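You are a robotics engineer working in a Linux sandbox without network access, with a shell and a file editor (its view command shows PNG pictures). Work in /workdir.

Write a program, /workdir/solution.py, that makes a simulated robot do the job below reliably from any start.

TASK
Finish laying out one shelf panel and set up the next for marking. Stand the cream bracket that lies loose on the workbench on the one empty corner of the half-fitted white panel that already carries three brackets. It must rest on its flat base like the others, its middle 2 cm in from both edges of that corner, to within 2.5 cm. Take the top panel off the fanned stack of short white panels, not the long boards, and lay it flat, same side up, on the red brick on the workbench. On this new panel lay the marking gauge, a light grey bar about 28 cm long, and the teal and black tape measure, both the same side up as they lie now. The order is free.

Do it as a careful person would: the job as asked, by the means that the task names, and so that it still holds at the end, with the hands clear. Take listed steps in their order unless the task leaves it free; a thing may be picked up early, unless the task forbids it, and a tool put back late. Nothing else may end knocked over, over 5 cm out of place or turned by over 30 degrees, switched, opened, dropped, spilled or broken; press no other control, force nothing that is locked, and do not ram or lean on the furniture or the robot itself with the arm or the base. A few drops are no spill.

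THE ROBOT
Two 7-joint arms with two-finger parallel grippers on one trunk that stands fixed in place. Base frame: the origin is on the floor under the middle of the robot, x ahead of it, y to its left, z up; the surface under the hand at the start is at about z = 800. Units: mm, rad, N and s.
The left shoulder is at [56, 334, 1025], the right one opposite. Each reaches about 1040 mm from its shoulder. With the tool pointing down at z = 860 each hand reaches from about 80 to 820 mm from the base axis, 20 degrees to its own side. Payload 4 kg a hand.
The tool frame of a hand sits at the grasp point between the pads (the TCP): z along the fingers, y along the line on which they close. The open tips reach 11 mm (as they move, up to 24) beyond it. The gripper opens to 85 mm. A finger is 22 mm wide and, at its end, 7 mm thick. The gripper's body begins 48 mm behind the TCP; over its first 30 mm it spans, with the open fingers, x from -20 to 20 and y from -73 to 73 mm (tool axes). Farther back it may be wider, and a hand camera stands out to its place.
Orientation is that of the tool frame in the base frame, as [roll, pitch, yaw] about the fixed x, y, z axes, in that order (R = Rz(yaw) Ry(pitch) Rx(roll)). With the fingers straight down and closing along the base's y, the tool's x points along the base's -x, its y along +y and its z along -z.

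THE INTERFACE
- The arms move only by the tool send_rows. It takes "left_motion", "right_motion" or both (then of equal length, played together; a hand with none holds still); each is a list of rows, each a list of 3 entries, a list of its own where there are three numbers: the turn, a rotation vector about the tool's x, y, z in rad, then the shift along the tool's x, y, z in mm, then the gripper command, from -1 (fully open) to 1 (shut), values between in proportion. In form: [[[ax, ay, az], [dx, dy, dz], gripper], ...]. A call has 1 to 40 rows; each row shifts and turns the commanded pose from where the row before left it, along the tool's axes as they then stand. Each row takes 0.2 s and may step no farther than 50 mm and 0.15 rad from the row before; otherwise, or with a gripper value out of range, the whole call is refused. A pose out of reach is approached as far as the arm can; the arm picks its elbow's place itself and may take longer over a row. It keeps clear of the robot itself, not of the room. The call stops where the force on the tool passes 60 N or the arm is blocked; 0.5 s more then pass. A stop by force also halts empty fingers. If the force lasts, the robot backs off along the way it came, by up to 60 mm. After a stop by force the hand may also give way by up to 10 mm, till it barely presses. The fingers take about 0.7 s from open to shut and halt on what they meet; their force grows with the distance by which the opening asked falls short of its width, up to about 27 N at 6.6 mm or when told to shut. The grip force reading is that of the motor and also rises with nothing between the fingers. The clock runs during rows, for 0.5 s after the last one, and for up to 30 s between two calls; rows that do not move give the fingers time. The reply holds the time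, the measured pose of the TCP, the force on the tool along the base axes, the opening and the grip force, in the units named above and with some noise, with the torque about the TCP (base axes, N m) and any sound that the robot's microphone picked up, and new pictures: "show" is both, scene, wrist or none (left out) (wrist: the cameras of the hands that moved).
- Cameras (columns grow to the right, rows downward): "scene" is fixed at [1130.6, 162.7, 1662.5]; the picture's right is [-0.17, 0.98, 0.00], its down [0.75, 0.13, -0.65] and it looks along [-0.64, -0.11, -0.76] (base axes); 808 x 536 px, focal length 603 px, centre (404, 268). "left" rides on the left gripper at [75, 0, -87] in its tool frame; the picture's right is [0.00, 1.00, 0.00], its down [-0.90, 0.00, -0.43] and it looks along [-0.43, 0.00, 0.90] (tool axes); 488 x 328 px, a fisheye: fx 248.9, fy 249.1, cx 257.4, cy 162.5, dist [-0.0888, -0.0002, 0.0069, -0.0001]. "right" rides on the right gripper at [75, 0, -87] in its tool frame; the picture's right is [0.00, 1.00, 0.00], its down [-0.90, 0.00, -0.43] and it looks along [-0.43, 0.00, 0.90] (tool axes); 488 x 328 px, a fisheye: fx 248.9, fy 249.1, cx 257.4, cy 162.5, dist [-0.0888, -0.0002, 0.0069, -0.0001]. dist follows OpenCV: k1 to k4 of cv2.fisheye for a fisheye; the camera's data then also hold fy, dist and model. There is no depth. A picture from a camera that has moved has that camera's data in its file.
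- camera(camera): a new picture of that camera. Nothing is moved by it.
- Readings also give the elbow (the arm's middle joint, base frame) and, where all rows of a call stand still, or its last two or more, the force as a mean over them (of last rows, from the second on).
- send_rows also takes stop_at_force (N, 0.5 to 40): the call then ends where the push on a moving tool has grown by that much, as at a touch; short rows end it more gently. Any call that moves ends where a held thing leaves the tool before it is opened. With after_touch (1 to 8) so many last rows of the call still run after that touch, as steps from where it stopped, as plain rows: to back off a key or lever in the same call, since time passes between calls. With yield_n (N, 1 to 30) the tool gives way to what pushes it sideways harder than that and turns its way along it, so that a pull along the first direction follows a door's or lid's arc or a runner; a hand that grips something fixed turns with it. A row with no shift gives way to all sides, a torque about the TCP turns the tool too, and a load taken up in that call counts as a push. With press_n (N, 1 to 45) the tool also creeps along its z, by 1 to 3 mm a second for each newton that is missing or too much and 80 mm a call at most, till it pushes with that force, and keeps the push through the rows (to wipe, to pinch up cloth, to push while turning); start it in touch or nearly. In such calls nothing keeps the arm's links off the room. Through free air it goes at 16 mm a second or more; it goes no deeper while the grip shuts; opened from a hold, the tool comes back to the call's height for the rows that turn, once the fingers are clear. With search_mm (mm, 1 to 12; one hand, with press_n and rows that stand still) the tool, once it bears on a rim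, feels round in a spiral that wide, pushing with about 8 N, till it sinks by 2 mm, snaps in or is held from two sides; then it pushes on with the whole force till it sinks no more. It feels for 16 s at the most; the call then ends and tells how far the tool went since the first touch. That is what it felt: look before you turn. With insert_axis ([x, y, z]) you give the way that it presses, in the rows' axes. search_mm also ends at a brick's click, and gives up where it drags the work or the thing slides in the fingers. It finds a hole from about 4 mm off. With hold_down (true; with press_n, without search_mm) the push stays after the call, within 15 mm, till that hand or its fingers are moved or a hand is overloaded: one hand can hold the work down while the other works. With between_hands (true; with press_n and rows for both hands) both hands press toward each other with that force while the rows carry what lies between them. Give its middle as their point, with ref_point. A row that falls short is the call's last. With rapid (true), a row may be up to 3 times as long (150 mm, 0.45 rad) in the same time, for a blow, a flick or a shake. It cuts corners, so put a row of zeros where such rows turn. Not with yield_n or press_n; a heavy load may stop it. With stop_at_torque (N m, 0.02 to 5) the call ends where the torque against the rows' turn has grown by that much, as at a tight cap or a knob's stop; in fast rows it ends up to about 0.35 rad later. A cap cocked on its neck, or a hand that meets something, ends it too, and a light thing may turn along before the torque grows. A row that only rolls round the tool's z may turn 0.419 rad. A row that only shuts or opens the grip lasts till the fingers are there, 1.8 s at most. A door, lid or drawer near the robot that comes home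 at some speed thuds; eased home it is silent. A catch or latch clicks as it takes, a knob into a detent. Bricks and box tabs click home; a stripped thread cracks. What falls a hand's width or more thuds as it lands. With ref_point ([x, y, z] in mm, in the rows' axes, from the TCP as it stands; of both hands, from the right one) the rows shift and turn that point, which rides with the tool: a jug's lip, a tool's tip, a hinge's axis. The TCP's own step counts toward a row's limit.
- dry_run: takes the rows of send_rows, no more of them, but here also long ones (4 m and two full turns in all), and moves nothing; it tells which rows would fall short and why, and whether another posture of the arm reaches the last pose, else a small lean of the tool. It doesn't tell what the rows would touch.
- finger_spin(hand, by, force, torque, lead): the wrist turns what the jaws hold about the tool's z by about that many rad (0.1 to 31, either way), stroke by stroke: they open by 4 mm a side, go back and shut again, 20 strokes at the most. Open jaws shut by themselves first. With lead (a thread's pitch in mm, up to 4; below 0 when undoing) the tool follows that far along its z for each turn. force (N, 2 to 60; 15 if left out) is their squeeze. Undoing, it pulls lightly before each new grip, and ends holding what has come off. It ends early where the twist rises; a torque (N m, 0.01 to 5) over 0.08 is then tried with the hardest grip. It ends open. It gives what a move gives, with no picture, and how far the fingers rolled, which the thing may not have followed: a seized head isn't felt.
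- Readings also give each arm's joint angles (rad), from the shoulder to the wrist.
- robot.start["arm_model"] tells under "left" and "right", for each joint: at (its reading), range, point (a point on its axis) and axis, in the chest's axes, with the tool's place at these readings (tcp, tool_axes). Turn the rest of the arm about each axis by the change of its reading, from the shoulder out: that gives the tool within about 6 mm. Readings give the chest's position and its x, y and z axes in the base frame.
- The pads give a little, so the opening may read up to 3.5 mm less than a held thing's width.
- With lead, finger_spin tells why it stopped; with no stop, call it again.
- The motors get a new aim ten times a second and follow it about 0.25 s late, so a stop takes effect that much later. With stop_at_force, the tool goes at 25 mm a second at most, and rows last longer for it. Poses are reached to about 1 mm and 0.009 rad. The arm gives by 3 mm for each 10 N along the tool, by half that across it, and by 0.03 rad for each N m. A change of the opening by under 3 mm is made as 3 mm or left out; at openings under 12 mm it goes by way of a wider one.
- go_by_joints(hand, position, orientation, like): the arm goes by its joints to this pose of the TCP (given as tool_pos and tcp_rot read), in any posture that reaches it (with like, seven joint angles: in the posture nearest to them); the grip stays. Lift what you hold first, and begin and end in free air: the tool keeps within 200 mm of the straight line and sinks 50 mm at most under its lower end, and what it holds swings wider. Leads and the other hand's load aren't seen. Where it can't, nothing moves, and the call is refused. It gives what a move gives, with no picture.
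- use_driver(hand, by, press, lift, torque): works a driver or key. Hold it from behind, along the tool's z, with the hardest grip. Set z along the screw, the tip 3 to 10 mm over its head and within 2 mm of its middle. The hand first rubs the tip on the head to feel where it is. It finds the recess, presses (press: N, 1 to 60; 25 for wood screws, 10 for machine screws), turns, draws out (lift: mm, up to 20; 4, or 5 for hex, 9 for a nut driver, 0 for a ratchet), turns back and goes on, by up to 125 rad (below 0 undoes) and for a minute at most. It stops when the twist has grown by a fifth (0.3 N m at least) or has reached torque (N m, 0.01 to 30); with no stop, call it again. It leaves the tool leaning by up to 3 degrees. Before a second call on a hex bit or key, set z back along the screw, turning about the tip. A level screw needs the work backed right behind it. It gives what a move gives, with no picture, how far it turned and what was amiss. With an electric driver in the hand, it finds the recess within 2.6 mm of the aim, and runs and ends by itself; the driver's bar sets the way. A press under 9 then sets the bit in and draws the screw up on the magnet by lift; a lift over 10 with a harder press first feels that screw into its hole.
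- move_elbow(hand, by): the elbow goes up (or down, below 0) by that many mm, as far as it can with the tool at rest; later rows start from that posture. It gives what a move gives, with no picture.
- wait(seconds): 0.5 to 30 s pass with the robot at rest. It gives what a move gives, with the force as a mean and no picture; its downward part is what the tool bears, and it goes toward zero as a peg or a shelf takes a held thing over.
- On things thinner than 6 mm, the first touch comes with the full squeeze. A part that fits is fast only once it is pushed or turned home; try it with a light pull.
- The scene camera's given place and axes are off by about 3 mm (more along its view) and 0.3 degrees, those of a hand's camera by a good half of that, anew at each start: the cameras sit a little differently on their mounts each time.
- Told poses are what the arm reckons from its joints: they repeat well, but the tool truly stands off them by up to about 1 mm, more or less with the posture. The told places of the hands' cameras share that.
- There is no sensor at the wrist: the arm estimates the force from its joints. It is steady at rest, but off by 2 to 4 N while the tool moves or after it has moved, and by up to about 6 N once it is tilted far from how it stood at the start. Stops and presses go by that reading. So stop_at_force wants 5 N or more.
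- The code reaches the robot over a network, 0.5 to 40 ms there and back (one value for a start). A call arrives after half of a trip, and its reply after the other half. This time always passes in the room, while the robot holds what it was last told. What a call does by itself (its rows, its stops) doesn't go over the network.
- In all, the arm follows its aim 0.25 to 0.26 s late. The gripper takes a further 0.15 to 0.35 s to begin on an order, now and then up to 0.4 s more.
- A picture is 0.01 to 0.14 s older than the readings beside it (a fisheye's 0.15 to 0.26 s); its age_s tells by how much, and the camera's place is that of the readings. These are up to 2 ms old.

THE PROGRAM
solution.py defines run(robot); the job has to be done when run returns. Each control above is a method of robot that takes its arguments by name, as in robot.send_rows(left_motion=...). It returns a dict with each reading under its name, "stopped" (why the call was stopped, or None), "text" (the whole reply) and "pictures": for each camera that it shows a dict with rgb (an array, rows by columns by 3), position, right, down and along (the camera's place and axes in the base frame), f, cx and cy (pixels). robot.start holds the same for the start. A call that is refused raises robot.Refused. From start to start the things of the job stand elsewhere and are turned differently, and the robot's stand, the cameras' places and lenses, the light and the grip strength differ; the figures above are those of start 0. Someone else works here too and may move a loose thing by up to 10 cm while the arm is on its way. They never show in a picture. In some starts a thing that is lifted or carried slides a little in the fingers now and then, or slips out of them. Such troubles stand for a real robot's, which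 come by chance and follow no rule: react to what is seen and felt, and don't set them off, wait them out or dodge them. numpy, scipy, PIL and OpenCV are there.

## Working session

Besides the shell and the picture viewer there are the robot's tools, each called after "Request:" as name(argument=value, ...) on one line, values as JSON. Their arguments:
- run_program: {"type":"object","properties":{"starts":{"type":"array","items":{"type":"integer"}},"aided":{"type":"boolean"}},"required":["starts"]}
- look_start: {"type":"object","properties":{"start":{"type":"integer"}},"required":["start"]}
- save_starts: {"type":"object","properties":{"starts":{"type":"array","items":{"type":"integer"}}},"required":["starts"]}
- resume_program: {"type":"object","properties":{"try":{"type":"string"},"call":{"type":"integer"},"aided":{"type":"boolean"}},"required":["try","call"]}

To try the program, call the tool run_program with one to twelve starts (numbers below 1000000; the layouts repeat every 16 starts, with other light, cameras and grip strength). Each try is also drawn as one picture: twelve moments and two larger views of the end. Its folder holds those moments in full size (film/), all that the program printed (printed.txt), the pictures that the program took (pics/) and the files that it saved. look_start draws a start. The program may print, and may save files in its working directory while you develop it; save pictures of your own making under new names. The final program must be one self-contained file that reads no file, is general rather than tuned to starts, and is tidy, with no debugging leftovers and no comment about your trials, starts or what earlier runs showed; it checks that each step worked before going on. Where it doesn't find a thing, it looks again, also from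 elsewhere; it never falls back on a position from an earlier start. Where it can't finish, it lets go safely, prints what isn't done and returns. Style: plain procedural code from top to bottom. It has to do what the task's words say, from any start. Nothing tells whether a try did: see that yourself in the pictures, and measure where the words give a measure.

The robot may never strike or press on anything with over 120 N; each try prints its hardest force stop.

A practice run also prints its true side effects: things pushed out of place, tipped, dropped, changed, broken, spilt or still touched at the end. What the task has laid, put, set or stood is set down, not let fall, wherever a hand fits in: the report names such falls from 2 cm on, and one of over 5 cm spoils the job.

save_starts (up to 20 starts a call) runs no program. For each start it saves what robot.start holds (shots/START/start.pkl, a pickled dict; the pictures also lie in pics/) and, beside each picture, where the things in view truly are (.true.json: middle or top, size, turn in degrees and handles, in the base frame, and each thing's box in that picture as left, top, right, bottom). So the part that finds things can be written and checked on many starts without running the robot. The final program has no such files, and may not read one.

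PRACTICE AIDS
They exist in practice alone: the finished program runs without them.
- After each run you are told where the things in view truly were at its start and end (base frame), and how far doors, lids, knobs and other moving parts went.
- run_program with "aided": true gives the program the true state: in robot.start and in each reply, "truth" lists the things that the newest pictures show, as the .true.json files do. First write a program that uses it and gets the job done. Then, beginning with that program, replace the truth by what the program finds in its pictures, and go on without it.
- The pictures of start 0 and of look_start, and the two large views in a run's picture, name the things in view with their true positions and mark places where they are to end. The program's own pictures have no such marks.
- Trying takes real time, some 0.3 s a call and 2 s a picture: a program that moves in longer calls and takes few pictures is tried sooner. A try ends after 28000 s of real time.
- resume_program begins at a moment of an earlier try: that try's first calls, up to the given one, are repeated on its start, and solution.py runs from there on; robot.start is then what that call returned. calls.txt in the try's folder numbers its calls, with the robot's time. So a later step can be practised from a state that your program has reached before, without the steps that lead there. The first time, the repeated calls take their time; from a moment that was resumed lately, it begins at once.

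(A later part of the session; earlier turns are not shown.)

```bash
cd /workdir; cat src/c_move.py src/d_plan.py
```

```text
# ---------------------------------------------------------------- moving

def measured(reading, hand):
    axes = Rotation.from_euler("xyz", reading[hand + "_tcp_rot"]).as_matrix()
    return pose_of(reading[hand + "_tool_pos"], axes @ DOWN)


def posture(hand, pose):
    """How the arm stands at a pose with its elbow up."""
    axes = tool_axes(pose)
    wrist = pose[:3] - WRIST_TO_TCP * axes[:, 2] - [58, 334 * SIDE[hand], 1025]
    distance = np.linalg.norm(wrist)
    out = wrist / distance
    up = ([0, 0, 1] - out[2] * out) / np.hypot(*out[:2])
    along = min((UPPER_ARM ** 2 - FOREARM ** 2 + distance ** 2) / (2 * distance), UPPER_ARM)
    elbow = along * out + np.sqrt(UPPER_ARM ** 2 - along ** 2) * up
    forearm = (wrist - elbow) / np.linalg.norm(wrist - elbow)
    hinge = np.cross(axes[:, 2], forearm)
    return SimpleNamespace(wrist=wrist, distance=distance, bearing=np.arctan2(wrist[1], wrist[0]),
                           bend=np.arccos(forearm @ axes[:, 2]),
                           roll=np.arctan2(np.cross(hinge, axes[:, 1]) @ axes[:, 2], hinge @ axes[:, 1]))


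def strain(hand, pose):
    """The cost of a pose near the ends of the joints; infinite beyond them."""
    arm = posture(hand, pose)
    if not 248 < arm.distance <= STRETCH or arm.bend > 1.98 or abs(arm.roll) > 2.95:
        return np.inf
    return (1.5 * ramp(arm.distance, 700, STRETCH) + 1.5 * ramp(arm.distance, 270, 248)
            + 2 * ramp(arm.bend, 0.35, 0.1) + 4 * ramp(abs(arm.roll), 2.4, 2.95))


def within_reach(hand, pose):
    """The pose, drawn in level toward the shoulder if the arm falls short of it."""
    wrist = posture(hand, pose).wrist
    share = np.sqrt((STRETCH - 6) ** 2 - wrist[2] ** 2) / np.hypot(*wrist[:2])
    return shifted(pose, *(wrist[:2] * min(share - 1, 0)))


def at_height(hand, pose, z):
    return within_reach(hand, shifted(pose, z=z - pose[2]))


def unwound(hand, start, end, roll):
    """The end pose, with its yaw counted the way round that keeps the last joint off its stop."""
    before, after = posture(hand, start), posture(hand, end)
    guess = start[3] + roll - after.roll + after.bearing - before.bearing
    return np.r_[end[:3], guess + wrap(end[3] - guess), end[4:]]


def subdivided(paths, step, turn):
    """The paths (lists of poses of equal length) with no leg longer than step and turn."""
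    paths = np.array(paths)
    dense = [paths[:, 0]]
    for start, end in zip(paths.swapaxes(0, 1)[:-1], paths.swapaxes(0, 1)[1:]):
        change = end - start
        count = max(np.linalg.norm(change[:, :3], axis=1).max() / step,
                    np.linalg.norm(change[:, 3:], axis=1).max() / turn, 1)
        dense.extend(np.linspace(start, end, int(np.ceil(count)) + 1)[1:])
    return np.array(dense).swapaxes(0, 1)


def rows_along(path, opening):
    axes = [tool_axes(pose) for pose in path]
    return [[Rotation.from_matrix(axes[i].T @ axes[i + 1]).as_rotvec().tolist(),
             (axes[i].T @ (path[i + 1][:3] - path[i][:3])).tolist(), 1 - 2 * opening / OPEN]
            for i in range(len(path) - 1)]


def from_here(bot, paths, step, turn):
    """The paths of the hands, begun where the hands stand and cut into rows."""
    whole = []
    for hand, path in paths.items():
        here = measured(bot.reading, hand)
        here[3] = path[0][3] + wrap(here[3] - path[0][3])
        whole.append([here, *path])
    return dict(zip(paths, subdivided(whole, step, turn)))


def play(bot, paths, **options):
    """Move the hands as the paths go, one row a leg. Tells why the move stopped early, if it did."""
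    rows = {hand + "_motion": rows_along(path, bot.opening[hand]) for hand, path in paths.items()}
    for first in range(0, len(next(iter(rows.values()))), 40):
        bot.reading = bot.robot.send_rows(**{name: part[first:first + 40] for name, part in rows.items()}, **options)
        if bot.reading["stopped"]:
            break
    return bot.reading["stopped"]


def move(bot, paths, step=35.0, turn=0.13, **options):
    """Move the hands through the poses, and make sure that they got there."""
    stopped = play(bot, from_here(bot, paths, step, turn), **options)
    for hand, path in paths.items():
        if stopped or np.linalg.norm(measured(bot.reading, hand)[:3] - path[-1][:3]) > 8:
            raise Trouble(f"the {hand} hand did not get where it was sent ({stopped or 'out of reach'})")


def feel_along(bot, ends, step, force):
    """Move the hands straight toward the end poses, gently. Tells whether they met something."""
    return bool(play(bot, from_here(bot, {hand: [end] for hand, end in ends.items()}, step, 0.05),
                     stop_at_force=force))


def feasible(bot, paths):
    """Whether the arms can follow the paths from where they stand."""
    for step in (40, 80, 160, 1000):
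        dense = from_here(bot, paths, step, step / 160)
        if len(next(iter(dense.values()))) <= 41:
            break
    rows = {hand + "_motion": rows_along(path, bot.opening[hand]) for hand, path in dense.items()}
    try:
        return "every row is in reach" in bot.robot.dry_run(**rows)["text"]
    except bot.robot.Refused:
        return False


def set_fingers(bot, hand, opening):
    bot.opening[hand] = opening
    play(bot, {hand: [measured(bot.reading, hand)] * 2})
    return bot.reading[hand + "_grip_width"]


def way_over(bot, hand, end):
    """The path of an empty hand: up, across and down to the end pose."""
    here = measured(bot.reading, hand)
    start, over = (at_height(hand, pose, max(pose[2], TRAVEL)) for pose in (here, end))
    over = unwound(hand, start, over, SIDE[hand] * bot.reading[hand + "_joint angles"][6])
    return [start, over, np.r_[end[:3], over[3:]]]


def travel(bot, ends):
    move(bot, {hand: way_over(bot, hand, end) for hand, end in ends.items()})


def untwist(bot, hands):
    """Bring back into the plain posture an arm that has twisted itself."""
    for hand in hands:
        angles = bot.reading[hand + "_joint angles"]
        if abs(angles[0]) > 1.5 or abs(angles[2]) > 1.1:
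            try:
                bot.reading = bot.robot.go_by_joints(
                    hand=hand, position=bot.reading[hand + "_tool_pos"], orientation=bot.reading[hand + "_tcp_rot"],
                    like=[-0.23, 0.23, 0, 1.6, 0, 1.3, 0.23])
            except bot.robot.Refused:
                pass


def park(bot, hands=HANDS):
    ends = {hand: np.array([460, 430 * SIDE[hand], TRAVEL + 25, np.pi, 0, 0]) for hand in hands}
    ends = {hand: end for hand, end in ends.items()
            if np.linalg.norm(measured(bot.reading, hand)[:3] - end[:3]) > 10}
    if ends:
        travel(bot, ends)
    untwist(bot, hands)


def look(bot, cameras):
    """New pictures, taken once the arms have come to rest."""
    bot.reading = bot.robot.wait(seconds=0.5)
    return [digest(bot.robot.camera(camera=camera)["pictures"][camera], camera, bot.reading) for camera in cameras]


# ---------------------------------------------------------------- planning

def obstacles(bot, *ignored):
    return [solid for kind, solid in solids(bot.places).items() if kind not in ignored]


def crowding(distances, margin):
    """The cost of coming closer than margin to something; the last axis runs over a part's points."""
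    return (8 * ramp(distances.min(-1), margin, 0) ** 2 + 0.2 * np.minimum((distances < 1).sum(-1), 60)).sum()


def posed(points, poses):
    return np.array([points @ tool_axes(pose).T + pose[:3] for pose in poses])


def part_crowding(bot, others, points, margin):
    return crowding(clearance(bot.clutter, others, points.reshape(-1, 3)).reshape(points.shape[:-1]), margin)


def hand_crowding(bot, others, parts, poses):
    return sum(part_crowding(bot, others, posed(part, poses), margin) for part, margin in zip(parts, (8, 20)))


def tape_outline():
    """The tape's case from above: two rounded corners, a round shoulder, the nose and the lock."""
    ring = heading(np.linspace(0, 2 * np.pi, 24, endpoint=False)).T
    return np.vstack([13 * ring + [-20, 18], 13 * ring + [-20, -18], 31 * ring, [[32, 31], [38, 7], [38, -5]]])


def thing_points(kind):
    """Points on a thing that is carried, in its own frame."""
    if kind != "tape":
        return box_skin(own_box(kind), 10)
    loop = np.outer(np.arange(45, 110, 10), heading(LOOP))
    return np.vstack([np.c_[flat, np.full(len(flat), z)]
                      for flat, z in ((tape_outline(), 0), (tape_outline(), -36), (loop, -36))])


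def grips(kind):
    """The ways to hold a thing: turn and middle in its own frame, leans along and across the pads."""
    holds = []
    if kind == "bracket":
        for turn in np.arange(4) * np.pi / 2:
            over_ears = abs(np.sin(turn)) > 0.5
            holds.append(dict(turn=turn, middle=[0, 0], width=16 if over_ears else 19,
                              gap=6 if over_ears else 2, cost=4 * over_ears))
        leans = [(along, 0, 4 * abs(along)) for along in np.arange(-2, 3) * 0.15]
    elif kind == "gauge":
        for turn, shift in product((0, np.pi), (0, 20, -20, 40, -40)):
            holds.append(dict(turn=turn, middle=[shift, 0], width=19, gap=0.8, cost=(shift / 25) ** 2))
        leans = [(along, across, 3 * abs(along) + 150 * across ** 2)
                 for along, across in product(np.arange(-3, 4) * 0.15, np.arange(-4, 5) * 0.05)]
    else:
        for turn in np.arange(24) * np.pi / 12:
            closing = heading(turn + np.pi / 2)
            low, high = np.sort(tape_outline() @ closing)[[0, -1]]
            if high - low < 75 and abs(closing[0]) < 0.75:
                holds.append(dict(turn=turn, middle=closing * (high + low) / 2, width=high - low, gap=5,
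                                  cost=4 * abs(wrap(turn, np.pi))))
        leans = [(along, across, 3 * abs(along) + 60 * across ** 2)
                 for along, across in product(np.arange(-3, 4) * 0.15, np.arange(-2, 3) * 0.1)]
    return [SimpleNamespace(**{**hold, "cost": hold["cost"] + cost}, along=along, across=across, hand=hand,
                            opening=OPEN if kind == "tape" else 44.0)
            for hold, (along, across, cost), hand in product(holds, leans, HANDS)]


def approach(kind, place, grip):
    """The poses from which the hand takes a last look, just clear of the thing, and round it."""
    height = SIZE[kind][2]
    yaw = place[3] + grip.turn
    sideways = grip.across * heading(yaw + np.pi / 2)
    pose = np.r_[0, 0, 0, yaw, grip.along * heading(yaw) + sideways]
    axes = tool_axes(pose)
    tips = np.array([[x, side * (width / 2 + thick), tip_reach(width)] for x, side, thick, width in
                     product((11, -11), (1, -1), (0, 7), (grip.width, grip.opening))])
    z = place[2] - height + grip.gap - (tips @ axes[2]).min()
    middle = to_base(place, [*grip.middle, -height / 2])
    pose[:3] = middle + axes[:, 2] * (z - middle[2]) / axes[2, 2]
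    high, near = (shifted(pose, *(-rise * sideways), rise) for rise in (125, height + 10))
    return [within_reach(grip.hand, high), near, pose]


def rank_grips(bot, kind, others, count):
    """The best grips on a thing where it lies, each with its cost and its approach."""
    found = []
    options = sorted(grips(kind), key=lambda grip: grip.cost)
    parts = hand_points(options[0].opening)
    for grip in options:
        if len(found) >= count and grip.cost > found[-1].cost:
            break
        high, near, pose = grip.path = approach(kind, bot.places[kind], grip)
        grip.cost += max(strain(grip.hand, near), strain(grip.hand, pose))
        if np.isfinite(grip.cost):
            grip.cost += hand_crowding(bot, others, parts, [pose, near, (near + high) / 2, high])
            found = sorted(found + [grip], key=lambda grip: grip.cost)[:count]
    return found


def carried(pose, place, goal):
    """The pose that the hand has once it has brought a thing from its place to the goal."""
    turn = goal[3] - place[3]
    return np.r_[to_base(goal, to_own(place, pose[:3])), pose[3] + turn, yaw_matrix(turn)[:2, :2] @ pose[4:]]


def carry_path(plan, place):
    """The poses from the grasp to just over the goal, and the one at the goal."""
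    hand, grasp = plan.grip.hand, approach(plan.kind, place, plan.grip)[-1]
    drop = unwound(hand, grasp, carried(grasp, place, plan.goal), posture(hand, grasp).roll)
    level = max(grasp[2], drop[2]) + plan.rise
    out = within_reach(hand, shifted(grasp, *plan.exit, 16))
    return [grasp, shifted(grasp, z=8), out, at_height(hand, out, level), at_height(hand, drop, level),
            shifted(drop, z=18), drop]


def plan_move(bot, kind, goals):
    """Plans to bring a thing to one of the goals (each a place and a cost), the best first."""
    place, others = bot.places[kind], obstacles(bot, kind)
    support = [solid for solid in others if not any(
        box_distance(*solid, shifted(goal, z=-SIZE[kind][2] - 1)[:3]) < 2 for goal, _ in goals)]
    body = thing_points(kind)
    options = rank_grips(bot, kind, others, 14)
    plans = []
    for grip, (goal, cost) in product(options, goals):
        plan = SimpleNamespace(kind=kind, grip=grip, goal=goal, rise=20, exit=(0, 0))
        path = carry_path(plan, place)
        plan.cost = cost + grip.cost + strain(grip.hand, path[-1]) + 0.4 * abs(path[-1][3] - path[0][3])
        if np.isfinite(plan.cost):
            plan.cost += hand_crowding(bot, support, hand_points(grip.opening), [path[-1], shifted(path[-1], z=50)])
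            plan.cost += part_crowding(bot, support, to_base(goal, body), 10)
            plans.append(plan)
    plans = sorted(plans, key=lambda plan: plan.cost)[:6]
    for plan in plans:
        grasp, parts = plan.grip.path[-1], hand_points(plan.grip.width)
        held = (to_base(place, body) - grasp[:3]) @ tool_axes(grasp)

        def route_cost(rise, exit):
            plan.rise, plan.exit = rise, exit
            path = carry_path(plan, place)
            poses = subdivided([path[1:-2]], 25, 0.15)[0]
            return (0.3 * hand_crowding(bot, others, parts, [*poses, *subdivided([path[-3:-1]], 25, 1)[0]])
                    + 0.3 * part_crowding(bot, others, posed(held, poses), 20) + 0.04 * rise + 0.02 * np.hypot(*exit))

        exits = [(0, 0)] + [tuple(far * heading(yaw)) for far in (30, 60) for yaw in np.arange(8) * np.pi / 4]
        rises = range(20, 160, 15)
        rise = min(rises, key=lambda rise: route_cost(rise, (0, 0)))
        exit = min(exits, key=lambda exit: route_cost(rise, exit))
        rise = min(rises, key=lambda rise: route_cost(rise, exit))
        plan.cost += route_cost(rise, exit)
    return sorted(plans, key=lambda plan: plan.cost)


def clamp(place, gap, rise=0.0):
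    """Both hands' poses with the corners of the open fingers gap from the panel's long edges."""
    poses = {}
    for hand in HANDS:
        yaw = place[3] + SIDE[hand] * np.pi / 2
        pose = np.r_[0, 0, 0, yaw, -CLAMP_LEAN * heading(yaw)]
        corner = to_base(place, [0, SIDE[hand] * (SIZE["panel"][1] / 2 + gap), rise - SIZE["panel"][2] / 2])
        pose[:3] = corner - tool_axes(pose) @ [11, 0, tip_reach(OPEN)]
        poses[hand] = pose
    return poses


def clamp_paths(places, gap=0.0):
    return {hand: [clamp(place, gap)[hand] for place in places] for hand in HANDS}


def panel_route(start, goal, rise):
    level = max(start[2], goal[2]) + rise
    return [start, shifted(start, z=level - start[2]), shifted(goal, z=level - goal[2])]


def plan_panel(bot, waiting):
    """Places for the panel on the brick, the best first: clear of things, with room left to take
    those that are waiting. Each has the cost of getting at each of them."""
    brick, box = bot.places["brick"], own_box("panel")
    others = obstacles(bot, "panel", "brick")
    skin, parts = box_skin(box, 12), hand_points(OPEN)
    takes = {kind: [(grip.cost, posed(np.vstack(hand_points(grip.opening)), grip.path).reshape(-1, 3))
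                    for grip in rank_grips(bot, kind, obstacles(bot, kind, "panel"), 25)] for kind in waiting}
    plans = []
    for yaw, offset in product(np.radians(np.arange(-78, 79, 6)), (0, 15, -15, 30, -30)):
        goal = np.r_[brick[:2] + offset * heading(yaw), brick[2] + SIZE["panel"][2], yaw]
        hands = clamp(goal, 20)
        cost = (sum(strain(hand, pose) for hand, pose in hands.items()) + (offset / 20) ** 2
                + 2 * abs(np.sin(yaw - brick[3])) + 0.5 * abs(yaw - bot.places["panel"][3]))
        if np.isfinite(cost):
            cost += 2 * part_crowding(bot, others, to_base(goal, skin), 28)
            cost += hand_crowding(bot, others, parts, hands.values())
            access = {}
            for kind, options in takes.items():
                lifted = to_base(bot.places[kind], box_skin(own_box(kind), 12))
                lifted[:, 2] = goal[2]
                access[kind] = 0.5 * crowding(box_distance(goal, box, lifted), 15) + min(
                    (own - options[0][0] + 2 * crowding(box_distance(goal, box, points), 20)
                     for own, points in options), default=0)
            plans.append(SimpleNamespace(goal=goal, access=access,
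                                         cost=cost + sum(min(value, ASIDE_COST) for value in access.values())))
    return sorted(plans, key=lambda plan: plan.cost)


def panel_rise(bot, start, goal):
    """How high over the stack the panel has to go to pass over all on its way."""
    others = obstacles(bot, "panel", "stack")
    skin, parts = box_skin(own_box("panel"), 12), hand_points(OPEN)

    def cost(rise):
        places = subdivided([panel_route(start, goal, rise)[1:]], 25, 0.12)[0]
        places = places[np.linalg.norm(places[:, :2] - start[:2], axis=1) > 40]
        return (0.1 * rise + part_crowding(bot, others, np.array([to_base(place, skin) for place in places]), 22)
                + sum(hand_crowding(bot, others, parts, path) for path in clamp_paths(places).values()))

    return min(range(25, 110, 10), key=cost)


def goals_aside(bot, kind, panel):
    """Free places on the bench for a thing that would be in the way of the panel."""
    place = bot.places[kind]
    others = obstacles(bot, kind) + [(panel, own_box("panel", panel[2] - BENCH))]
    body, goals = thing_points(kind), []
    for x, y, turn in product(np.arange(-200, 201, 25), np.arange(-250, 251, 25), np.arange(-2, 3) * np.pi / 4):
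        goal = place + [x, y, 0, turn]
        spot = np.r_[goal[:2], BENCH + 25, 0, 0, 0]
        if goal[0] > 420 and min(posture(hand, spot).distance for hand in HANDS) < STRETCH - 20:
            room = clearance(bot.clutter, others, spot[None, :3])[0]
            cost = 8 * ramp(room, 100, 40) + part_crowding(bot, others, to_base(goal, body), 30)
            goals.append((goal, cost + np.hypot(x, y) / 150 + 0.3 * abs(turn)))
    return sorted(goals, key=lambda goal: goal[1])[:10]


def goals_of(bot, kind):
    """The places where a small thing may end, each with a cost."""
    if kind == "bracket":
        return [(bot.corner + [0, 0, 0, turn], 0) for turn in (0, np.pi)]
    panel = bot.places["panel"]
    middle = np.clip(to_own(panel, bot.places["brick"][:3])[0], -20, 20)
    partner = bot.places["tape" if kind == "gauge" else "gauge"]
    sides = (1, -1) if partner[2] < panel[2] else (-np.sign(to_own(panel, partner[:3])[1]),)
    across, turns = (38, (0, np.pi)) if kind == "gauge" else (22, np.arange(12) * np.pi / 6)
    return [(np.r_[to_base(panel, [middle, side * across, SIZE[kind][2]]), panel[3] + turn],
             1.5 * abs(np.sin(turn + LOOP)) * (kind == "tape")) for side, turn in product(sides, turns)]
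```

```bash
cd /workdir; cat src/e_act.py; cat dev/tail.py dev/common.py dev/tr.sh
```

```text
# ---------------------------------------------------------------- doing

def look_round(bot, offset):
    """Pictures of the whole bench from both hands."""
    views = []
    for x, lean, right, left in ((450, 0.1, -460, -100), (450, 0.1, -280, 100), (450, 0.1, -80, 300),
                                 (450, 0.1, 100, 460), (600, 0.42, -80, 400), (600, 0.42, -260, 200),
                                 (600, 0.42, -440, 0), (765, 0.5, -280, 80), (765, 0.5, -80, 280)):
        travel(bot, {hand: within_reach(hand, np.array([x - offset, y + offset, TRAVEL + 45, np.pi, lean, 0]))
                     for hand, y in (("left", left), ("right", right))})
        views += look(bot, HANDS)
    park(bot)
    return views


def room_for(bot, kind):
    return lambda points: clearance(bot.clutter, obstacles(bot, kind), points)


def survey(bot, views):
    """Find what is still to be moved and where it goes, and map what else stands on the bench."""
    wanted = [kind for kind in ("shelf", "panel", "brick", "tape", "gauge", "bracket")
              if kind not in bot.laid and not (kind == "brick" and "panel" in bot.laid)]
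    for kind in wanted:
        bot.places.pop(kind, None)
    for offset in (0, 45):
        views = views + look_round(bot, offset)
        for kind in wanted:
            room = None
            if kind == "bracket":
                bot.clutter = map_clutter(views, bot.places)
                room = room_for(bot, kind)
            place, score = (search_panel(views) if kind == "panel"
                            else search(views, kind, BENCH + SIZE[kind][2], room=room))
            if score > GOOD_FIT[kind]:
                bot.places[kind] = place
                if kind == "panel":
                    bot.places.setdefault("stack", shifted(place, z=-SIZE[kind][2]))
        wanted = [kind for kind in wanted if kind not in bot.places]
        if not wanted:
            break
    if "shelf" in bot.places and "bracket" not in bot.laid:
        spots = corner_spots(bot.places["shelf"])
        darkness = np.nan_to_num([socket_darkness(views, spot) for spot in spots], nan=1)
        bot.corner = spots[darkness.argmin()] if darkness.min() < 0.3 else None
    bot.clutter = map_clutter(views, bot.places)


def require(bot, *kinds):
    for kind in kinds:
        if kind not in bot.places:
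            raise Trouble(f"the {kind} was not found")


def still_there(bot, hand, kind):
    """Look at a thing from where the hand stands, and put its place right if it has not been moved."""
    last = bot.places[kind]
    place, score = refine(look(bot, [hand]), kind, last)
    if score < 0.3 or np.linalg.norm(place[:2] - last[:2]) > 12:
        return False
    bot.places[kind] = place
    return True


def find_again(bot, hand, kind):
    """Look for a thing round its last place, from both sides."""
    last, views = bot.places[kind], []
    bot.opening[hand] = OPEN
    for sideways in (-60, 60):
        travel(bot, {hand: within_reach(hand, np.r_[last[0] + 10, last[1] + sideways, TRAVEL, np.pi, 0.42, 0])})
        views += look(bot, [hand])
    place, score = search(views, kind, last[2], around(last, 125), room_for(bot, kind))
    if score < GOOD_FIT[kind]:
        raise Trouble(f"the {kind} is no longer where it was")
    bot.places[kind] = place


def choose(bot, kind, goals):
    """The best plan that the arm can carry out."""
    place = bot.places[kind]
    for plan in plan_move(bot, kind, goals):
        hand = plan.grip.hand
        park(bot, [other for other in HANDS if other != hand])
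        way = way_over(bot, hand, plan.grip.path[0])
        winding = [0, 0, 0, way[-1][3] - plan.grip.path[0][3], 0, 0]
        if feasible(bot, {hand: way + [pose + winding for pose in plan.grip.path[1:] + carry_path(plan, place)[1:]]}):
            return plan
    raise Trouble(f"there is no way to move the {kind}")


def check_hold(bot, hand, kind, width):
    if abs(bot.reading[hand + "_grip_width"] - width) > 5:
        raise Trouble(f"the {kind} slipped out of the fingers")


def come_near(bot, kind, grip):
    """Bring the open fingers just over a thing. Tells whether it was seen in its place all the way."""
    hand = grip.hand
    bot.opening[hand] = OPEN
    travel(bot, {hand: grip.path[0]})
    if not still_there(bot, hand, kind):
        return False
    high, near, _ = approach(kind, bot.places[kind], grip)
    move(bot, {hand: [high, shifted(near, z=10)]}, step=20, stop_at_force=12)
    if still_there(bot, hand, kind):
        return True
    move(bot, {hand: [high]}, step=20)
    return False


def bring(bot, kind, goals):
    """Pick up a small thing and set it down at one of the goals."""
    for _ in range(4):
        plan = choose(bot, kind, goals)
        hand, grip = plan.grip.hand, plan.grip
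        if come_near(bot, kind, grip):
            break
        find_again(bot, hand, kind)
    else:
        raise Trouble(f"the {kind} was not seen twice in the same place")
    place = bot.places[kind]
    _, near, grasp = approach(kind, place, grip)
    bot.opening[hand] = grip.opening
    move(bot, {hand: [shifted(near, z=5)] * 3})
    if feel_along(bot, {hand: grasp}, 4, 9) and measured(bot.reading, hand)[2] > grasp[2] + 3:
        raise Trouble(f"the fingers met something on their way to the {kind}")
    width = set_fingers(bot, hand, 0.0)
    if not -9 < width - grip.width < 7:
        raise Trouble(f"the fingers did not close on the {kind}")

    path = carry_path(plan, place)
    drop = path[-1]
    bot.holding = hand
    for legs, step in ((path[1:3], 5), (path[2:4], 15), (path[3:6], 18)):
        move(bot, {hand: legs}, step=step, turn=0.1)
        check_hold(bot, hand, kind, width)
    for _ in range(2):
        touched = feel_along(bot, {hand: shifted(drop, z=-8)}, 1.5, 6)
        if not touched or measured(bot.reading, hand)[2] < drop[2] + 3:
            break
    check_hold(bot, hand, kind, width)
    if not touched:
        raise Trouble(f"nothing was felt under the {kind}")
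    set_fingers(bot, hand, grip.opening)
    bot.holding = None
    bot.places[kind] = plan.goal
    high, near, _ = approach(kind, plan.goal, grip)
    move(bot, {hand: [near]}, step=10)
    bot.opening[hand] = OPEN
    move(bot, {hand: [high]})
    return hand


def lay_small(bot, kind):
    require(bot, kind, "shelf" if kind == "bracket" else "panel")
    if kind != "bracket" and "panel" not in bot.laid:
        return
    if kind == "bracket" and bot.corner is None:
        raise Trouble("no bare corner was found on the half-fitted panel")
    hand = bring(bot, kind, goals_of(bot, kind))
    confirm(bot, kind, look(bot, [hand]))


def confirm(bot, kind, views):
    bot.laid.add(kind)


def clamp_force(bot, place):
    """The lesser of the forces with which the hands press on the panel."""
    normal = heading(place[3] + np.pi / 2)
    return min(SIDE[hand] * normal @ bot.reading[hand + "_force"][:2] for hand in HANDS)


def carry_panel(bot, places, step):
    dense = subdivided([places], step, 0.03)[0]
    stopped = play(bot, clamp_paths(dense), between_hands=True, press_n=CLAMP_FORCE)
    if stopped or clamp_force(bot, places[-1]) < 6:
        raise Trouble(f"the panel was lost on its way ({stopped or 'no force'})")


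def set_panel_down(bot, over, goal):
    carry_panel(bot, [over, shifted(goal, z=7)], 6)
    touched = play(bot, clamp_paths(subdivided([[shifted(goal, z=7), shifted(goal, z=-7)]], 1, 1)[0]),
                   stop_at_force=6)
    if not touched:
        raise Trouble("nothing was felt under the panel")
    move(bot, {hand: [pose] for hand, pose in clamp(goal, 14, 1).items()}, step=3)
    move(bot, {hand: [pose] for hand, pose in clamp(goal, 25, 110).items()}, step=20)
    bot.places["panel"] = goal


def lay_panel(bot):
    require(bot, "panel", "brick")
    start = bot.places["panel"]
    start[3] = wrap(start[3], np.pi)
    waiting = [kind for kind in ("gauge", "tape") if kind in bot.places]
    plans = plan_panel(bot, waiting)
    for kind in waiting:
        if plans and plans[0].access[kind] > ASIDE_COST:
            bring(bot, kind, goals_aside(bot, kind, plans[0].goal))
            plans = plan_panel(bot, waiting)
    park(bot)
    bot.opening = dict.fromkeys(HANDS, OPEN)
    travel(bot, clamp(start, 50, TRAVEL - start[2]))
    move(bot, {hand: [pose] for hand, pose in clamp(start, 20, 90).items()})
    start, score = refine(look(bot, HANDS), "panel", start)
    if score < GOOD_FIT["panel"] or np.linalg.norm(start[:2] - bot.places["panel"][:2]) > 12:
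        raise Trouble("the top panel is no longer where it was")

    move(bot, {hand: [pose] for hand, pose in clamp(start, -25, 35).items()}, step=15)
    if not feel_along(bot, clamp(start, -25, -5), 1.5, 7):
        raise Trouble("the top panel was not felt")
    lowest = np.mean([posed(np.array([[-11, 0, tip_reach(OPEN)]]), [measured(bot.reading, hand)])[0, 0, 2]
                      for hand in HANDS])
    start[2] = lowest
    move(bot, {hand: [clamp(start, gap, 22)[hand] for gap in (-25, 14)] for hand in HANDS}, step=10)

    for plan in plans[:8]:
        route = panel_route(start, plan.goal, panel_rise(bot, start, plan.goal))
        if feasible(bot, clamp_paths(subdivided([route + [plan.goal]], 30, 0.1)[0], 3)):
            break
    else:
        raise Trouble("there is no way to carry the panel to the brick")
    if feel_along(bot, clamp(start, 14), 3, 9):
        raise Trouble("the fingers met something beside the panel")
    move(bot, {hand: [pose] for hand, pose in clamp(start, 3).items()}, step=2)
    carry_panel(bot, [start] * 10, 1)
    carry_panel(bot, route[:2], 5)
    carry_panel(bot, route[1:], 12)
    look(bot, ["scene", *HANDS])
    set_panel_down(bot, route[-1], plan.goal)
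    confirm(bot, "panel", look(bot, HANDS))


def let_go(bot):
    """Set down what a hand still holds, open the fingers and take the hands aside."""
    hand = bot.holding
    if hand and bot.reading[hand + "_grip_width"] > 5:
        here = measured(bot.reading, hand)
        feel_along(bot, {hand: shifted(here, z=BENCH + 15 - here[2])}, 3, 8)
    bot.holding = None
    for hand in HANDS:
        if bot.opening[hand] < 5:
            set_fingers(bot, hand, min(bot.reading[hand + "_grip_width"] + 22, OPEN))
    play(bot, from_here(bot, {hand: way_over(bot, hand, measured(bot.reading, hand))[:1] for hand in HANDS}, 15, 0.1))
    bot.opening = dict.fromkeys(HANDS, OPEN)
    park(bot)


def run(robot):
    bot = SimpleNamespace(robot=robot, reading=robot.start, opening=dict.fromkeys(HANDS, OPEN), holding=None,
                          places={}, laid=set(), corner=None, clutter=None)
    untwist(bot, HANDS)
    survey(bot, [digest(robot.start["pictures"][hand], hand, robot.start) for hand in HANDS])
    for kind in ("bracket", "panel", "gauge", "tape"):
        for _ in range(2):
            try:
                lay_panel(bot) if kind == "panel" else lay_small(bot, kind)
                break
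            except Trouble as trouble:
                print(trouble)
                let_go(bot)
                survey(bot, [])
    look(bot, ['scene'])


# ======== development wrapper ========
import pickle as _pk, time as _tm, traceback as _tb
_LOG=[]; _TXT=[]; _stack=[]
def _p(*a): _TXT.append(' '.join(str(x) for x in a))
def _r(x): return np.round(np.array(x,float),2).tolist()
class _Proxy:
    def __init__(s,r): s.r=r; s.start=r.start; s.Refused=r.Refused; s.last=r.start; s.n=0; s.note(r.start,'start')
    def note(s,r,name):
        for c,p in (r.get('pictures') or {}).items():
            _LOG.append(dict(cam=c,tag='/'.join(_stack),n=s.n,pic=p,truth=r.get('truth'),read={k:v for k,v in s.last.items() if k not in('pictures','truth','text')}))
    def __getattr__(s,name):
        def f(**kw):
            s.n+=1
            r=getattr(s.r,name)(**kw)
            if 'left_tool_pos' in r: s.last=r
            s.note(r,name)
            if name=='dry_run': _p(s.n,'dry',r['text'][:200])
            elif name not in('camera','wait'):
                hs=[h for h in HANDS if h+'_motion' in kw or kw.get('hand')==h]
                kd=[x.split(':')[1] for x in _stack if x.startswith('bring:')] or (['panel'] if 'lay_panel' in _stack else [])
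                nm={'bracket':'shelf bracket','gauge':'marking gauge strip','tape':'tape measure','panel':'shelf panel'}.get(kd[0]) if kd else None
                tt=[t for t in r.get('truth') or [] if t['name']==nm and 'centre' in t]
                if tt and hs:
                    t=min(tt,key=lambda t:np.linalg.norm(np.array(t['centre'])-r[hs[0]+'_tool_pos'])); tr=f"T{t['centre']} y{t['yaw']} tl{t['tilt']}"
                else: tr=''
                _p(s.n,f"t{r['time_s']}",tr,'/'.join(_stack[-2:]),name if name!='send_rows' else '',' | '.join(f"{h[0]} {r[h+'_tool_pos']} F{r[h+'_force']} w{r[h+'_grip_width']} q7 {r[h+'_joint angles'][6]:.1f} q3 {r[h+'_joint angles'][2]:.1f}" for h in hs),(r['stopped'] or '')[:110],' '.join(l for l in r['text'].split('\n') if 'reach' in l or 'sound' in l or 'heard' in l or 'micro' in l)[:200])
            return r
        return f
def _trace(name,show=None):
    g=globals()[name]
    def f(*a,**k):
        _stack.append(name+''.join(':'+x for x in a if isinstance(x,str))); t=_tm.process_time()
        try: o=g(*a,**k)
        finally: tag=_stack.pop()
        if show and show(o,*a) is not None: _p('  *',tag,show(o,*a),f'{_tm.process_time()-t:.1f}s')
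        return o
    globals()[name]=f
for _n in ('look_round','bring','lay_panel','let_go','find_again','still_there','confirm','carry_panel','set_panel_down','park','feel_along','lay_small'): _trace(_n)
_trace('survey',lambda o,bot,*a:({k:_r(v) for k,v in bot.places.items()},bot.corner))
_trace('search',lambda o,*a:(_r(o[0]),round(float(o[1]),2)))
_trace('refine',lambda o,*a:(_r(o[0]),round(float(o[1]),2)) if _stack and _stack[-1].startswith(('still','lay_panel','confirm')) else None)
_trace('search_panel',lambda o,*a:(_r(o[0]),round(float(o[1]),2)))
_trace('choose',lambda o,*a:({k:(_r(v) if k!='hand' else v) for k,v in vars(o.grip).items() if k!='path'},_r(o.goal),o.rise,_r(o.exit),_r(o.cost)))
_trace('plan_panel',lambda o,*a:[(_r(p.goal),_r(p.cost),_r(list(p.access.values()))) for p in o[:2]])
_trace('panel_rise',lambda o,*a:o)
_run=run; _print=print
def print(*a): _p('!!',*a); _print(*a)
def run(robot):
    try: _run(_Proxy(robot))
    except Exception: _print(_tb.format_exc()[-900:])
    finally:
        _pk.dump(_LOG,open('log.pkl','wb')); open('trace.txt','w').write('\n'.join(_TXT))
import sys,pickle,time,glob
exec(''.join(open(f).read() for f in sorted(glob.glob('/workdir/src/[a-d]*.py'))))
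NM={'bracket':'shelf bracket','gauge':'marking gauge strip','tape':'tape measure','brick':'brick'}
def load(d): return pickle.load(open('/workdir/runs/'+d+'/log.pkl','rb'))
def dg(e): return digest(e['pic'],e['cam'],e['read'])
def stack_of(L):
    t=[t for t in L[0]['truth'] if t['name']=='shelf panel' and t['centre'][2]>880][0]; return np.array(t['centre'][:2])
def true_of(L,i,k):
    s=stack_of(L)
    for e in L[i::-1]:
        for t in e['truth'] or []:
            if k=='panel' and t['name']=='shelf panel' and (t['centre'][2]>880 or np.linalg.norm(t['centre'][:2]-s)>60): return t
            if t['name']==NM.get(k):
                c=np.array(t['centre'][:2])-s
                if k=='bracket' and min(np.linalg.norm(c-q) for q in ([-80,-463],[244,-463],[244,-549]))<9 : continue
                return t
def tplace(t): return level(*t['centre'][:2],t['foot_top_z'][1],np.radians(t['yaw']))
def known(L,i):
    s=stack_of(L); P={'shelf':level(s[0]+80,s[1]-506,810,0),'stack':level(s[0]-2,s[1]-6,880,-0.42)}
    for k in ('brick','panel'): P[k]=tplace(true_of(L,i,k))
    return P
def err(k,p,t):
    e=middle_of(k,p)-t['centre']; u=attitude(p)[:,0]
    return f"({e[0]:.0f},{e[1]:.0f},{e[2]:.0f} y{np.degrees(wrap(np.arctan2(u[1],u[0])-np.radians(t['yaw']),2*np.pi if k=='tape' else np.pi)):.0f} t{np.degrees(tilt(p)):.0f}/{t['tilt']})"
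#!/bin/bash
# compact trace
grep -v -e "look_round" -e "/park" -e "search:shelf" -e "search:panel" -e "search_panel" runs/$1/trace.txt | sed -e 's/lay_small:[a-z]*\///; s/: the force on the tool changed by as much as was asked.*/ TOUCH/; s/; the commanded.*//; s/ hand)/)/' | cut -c1-${2:-200}
```

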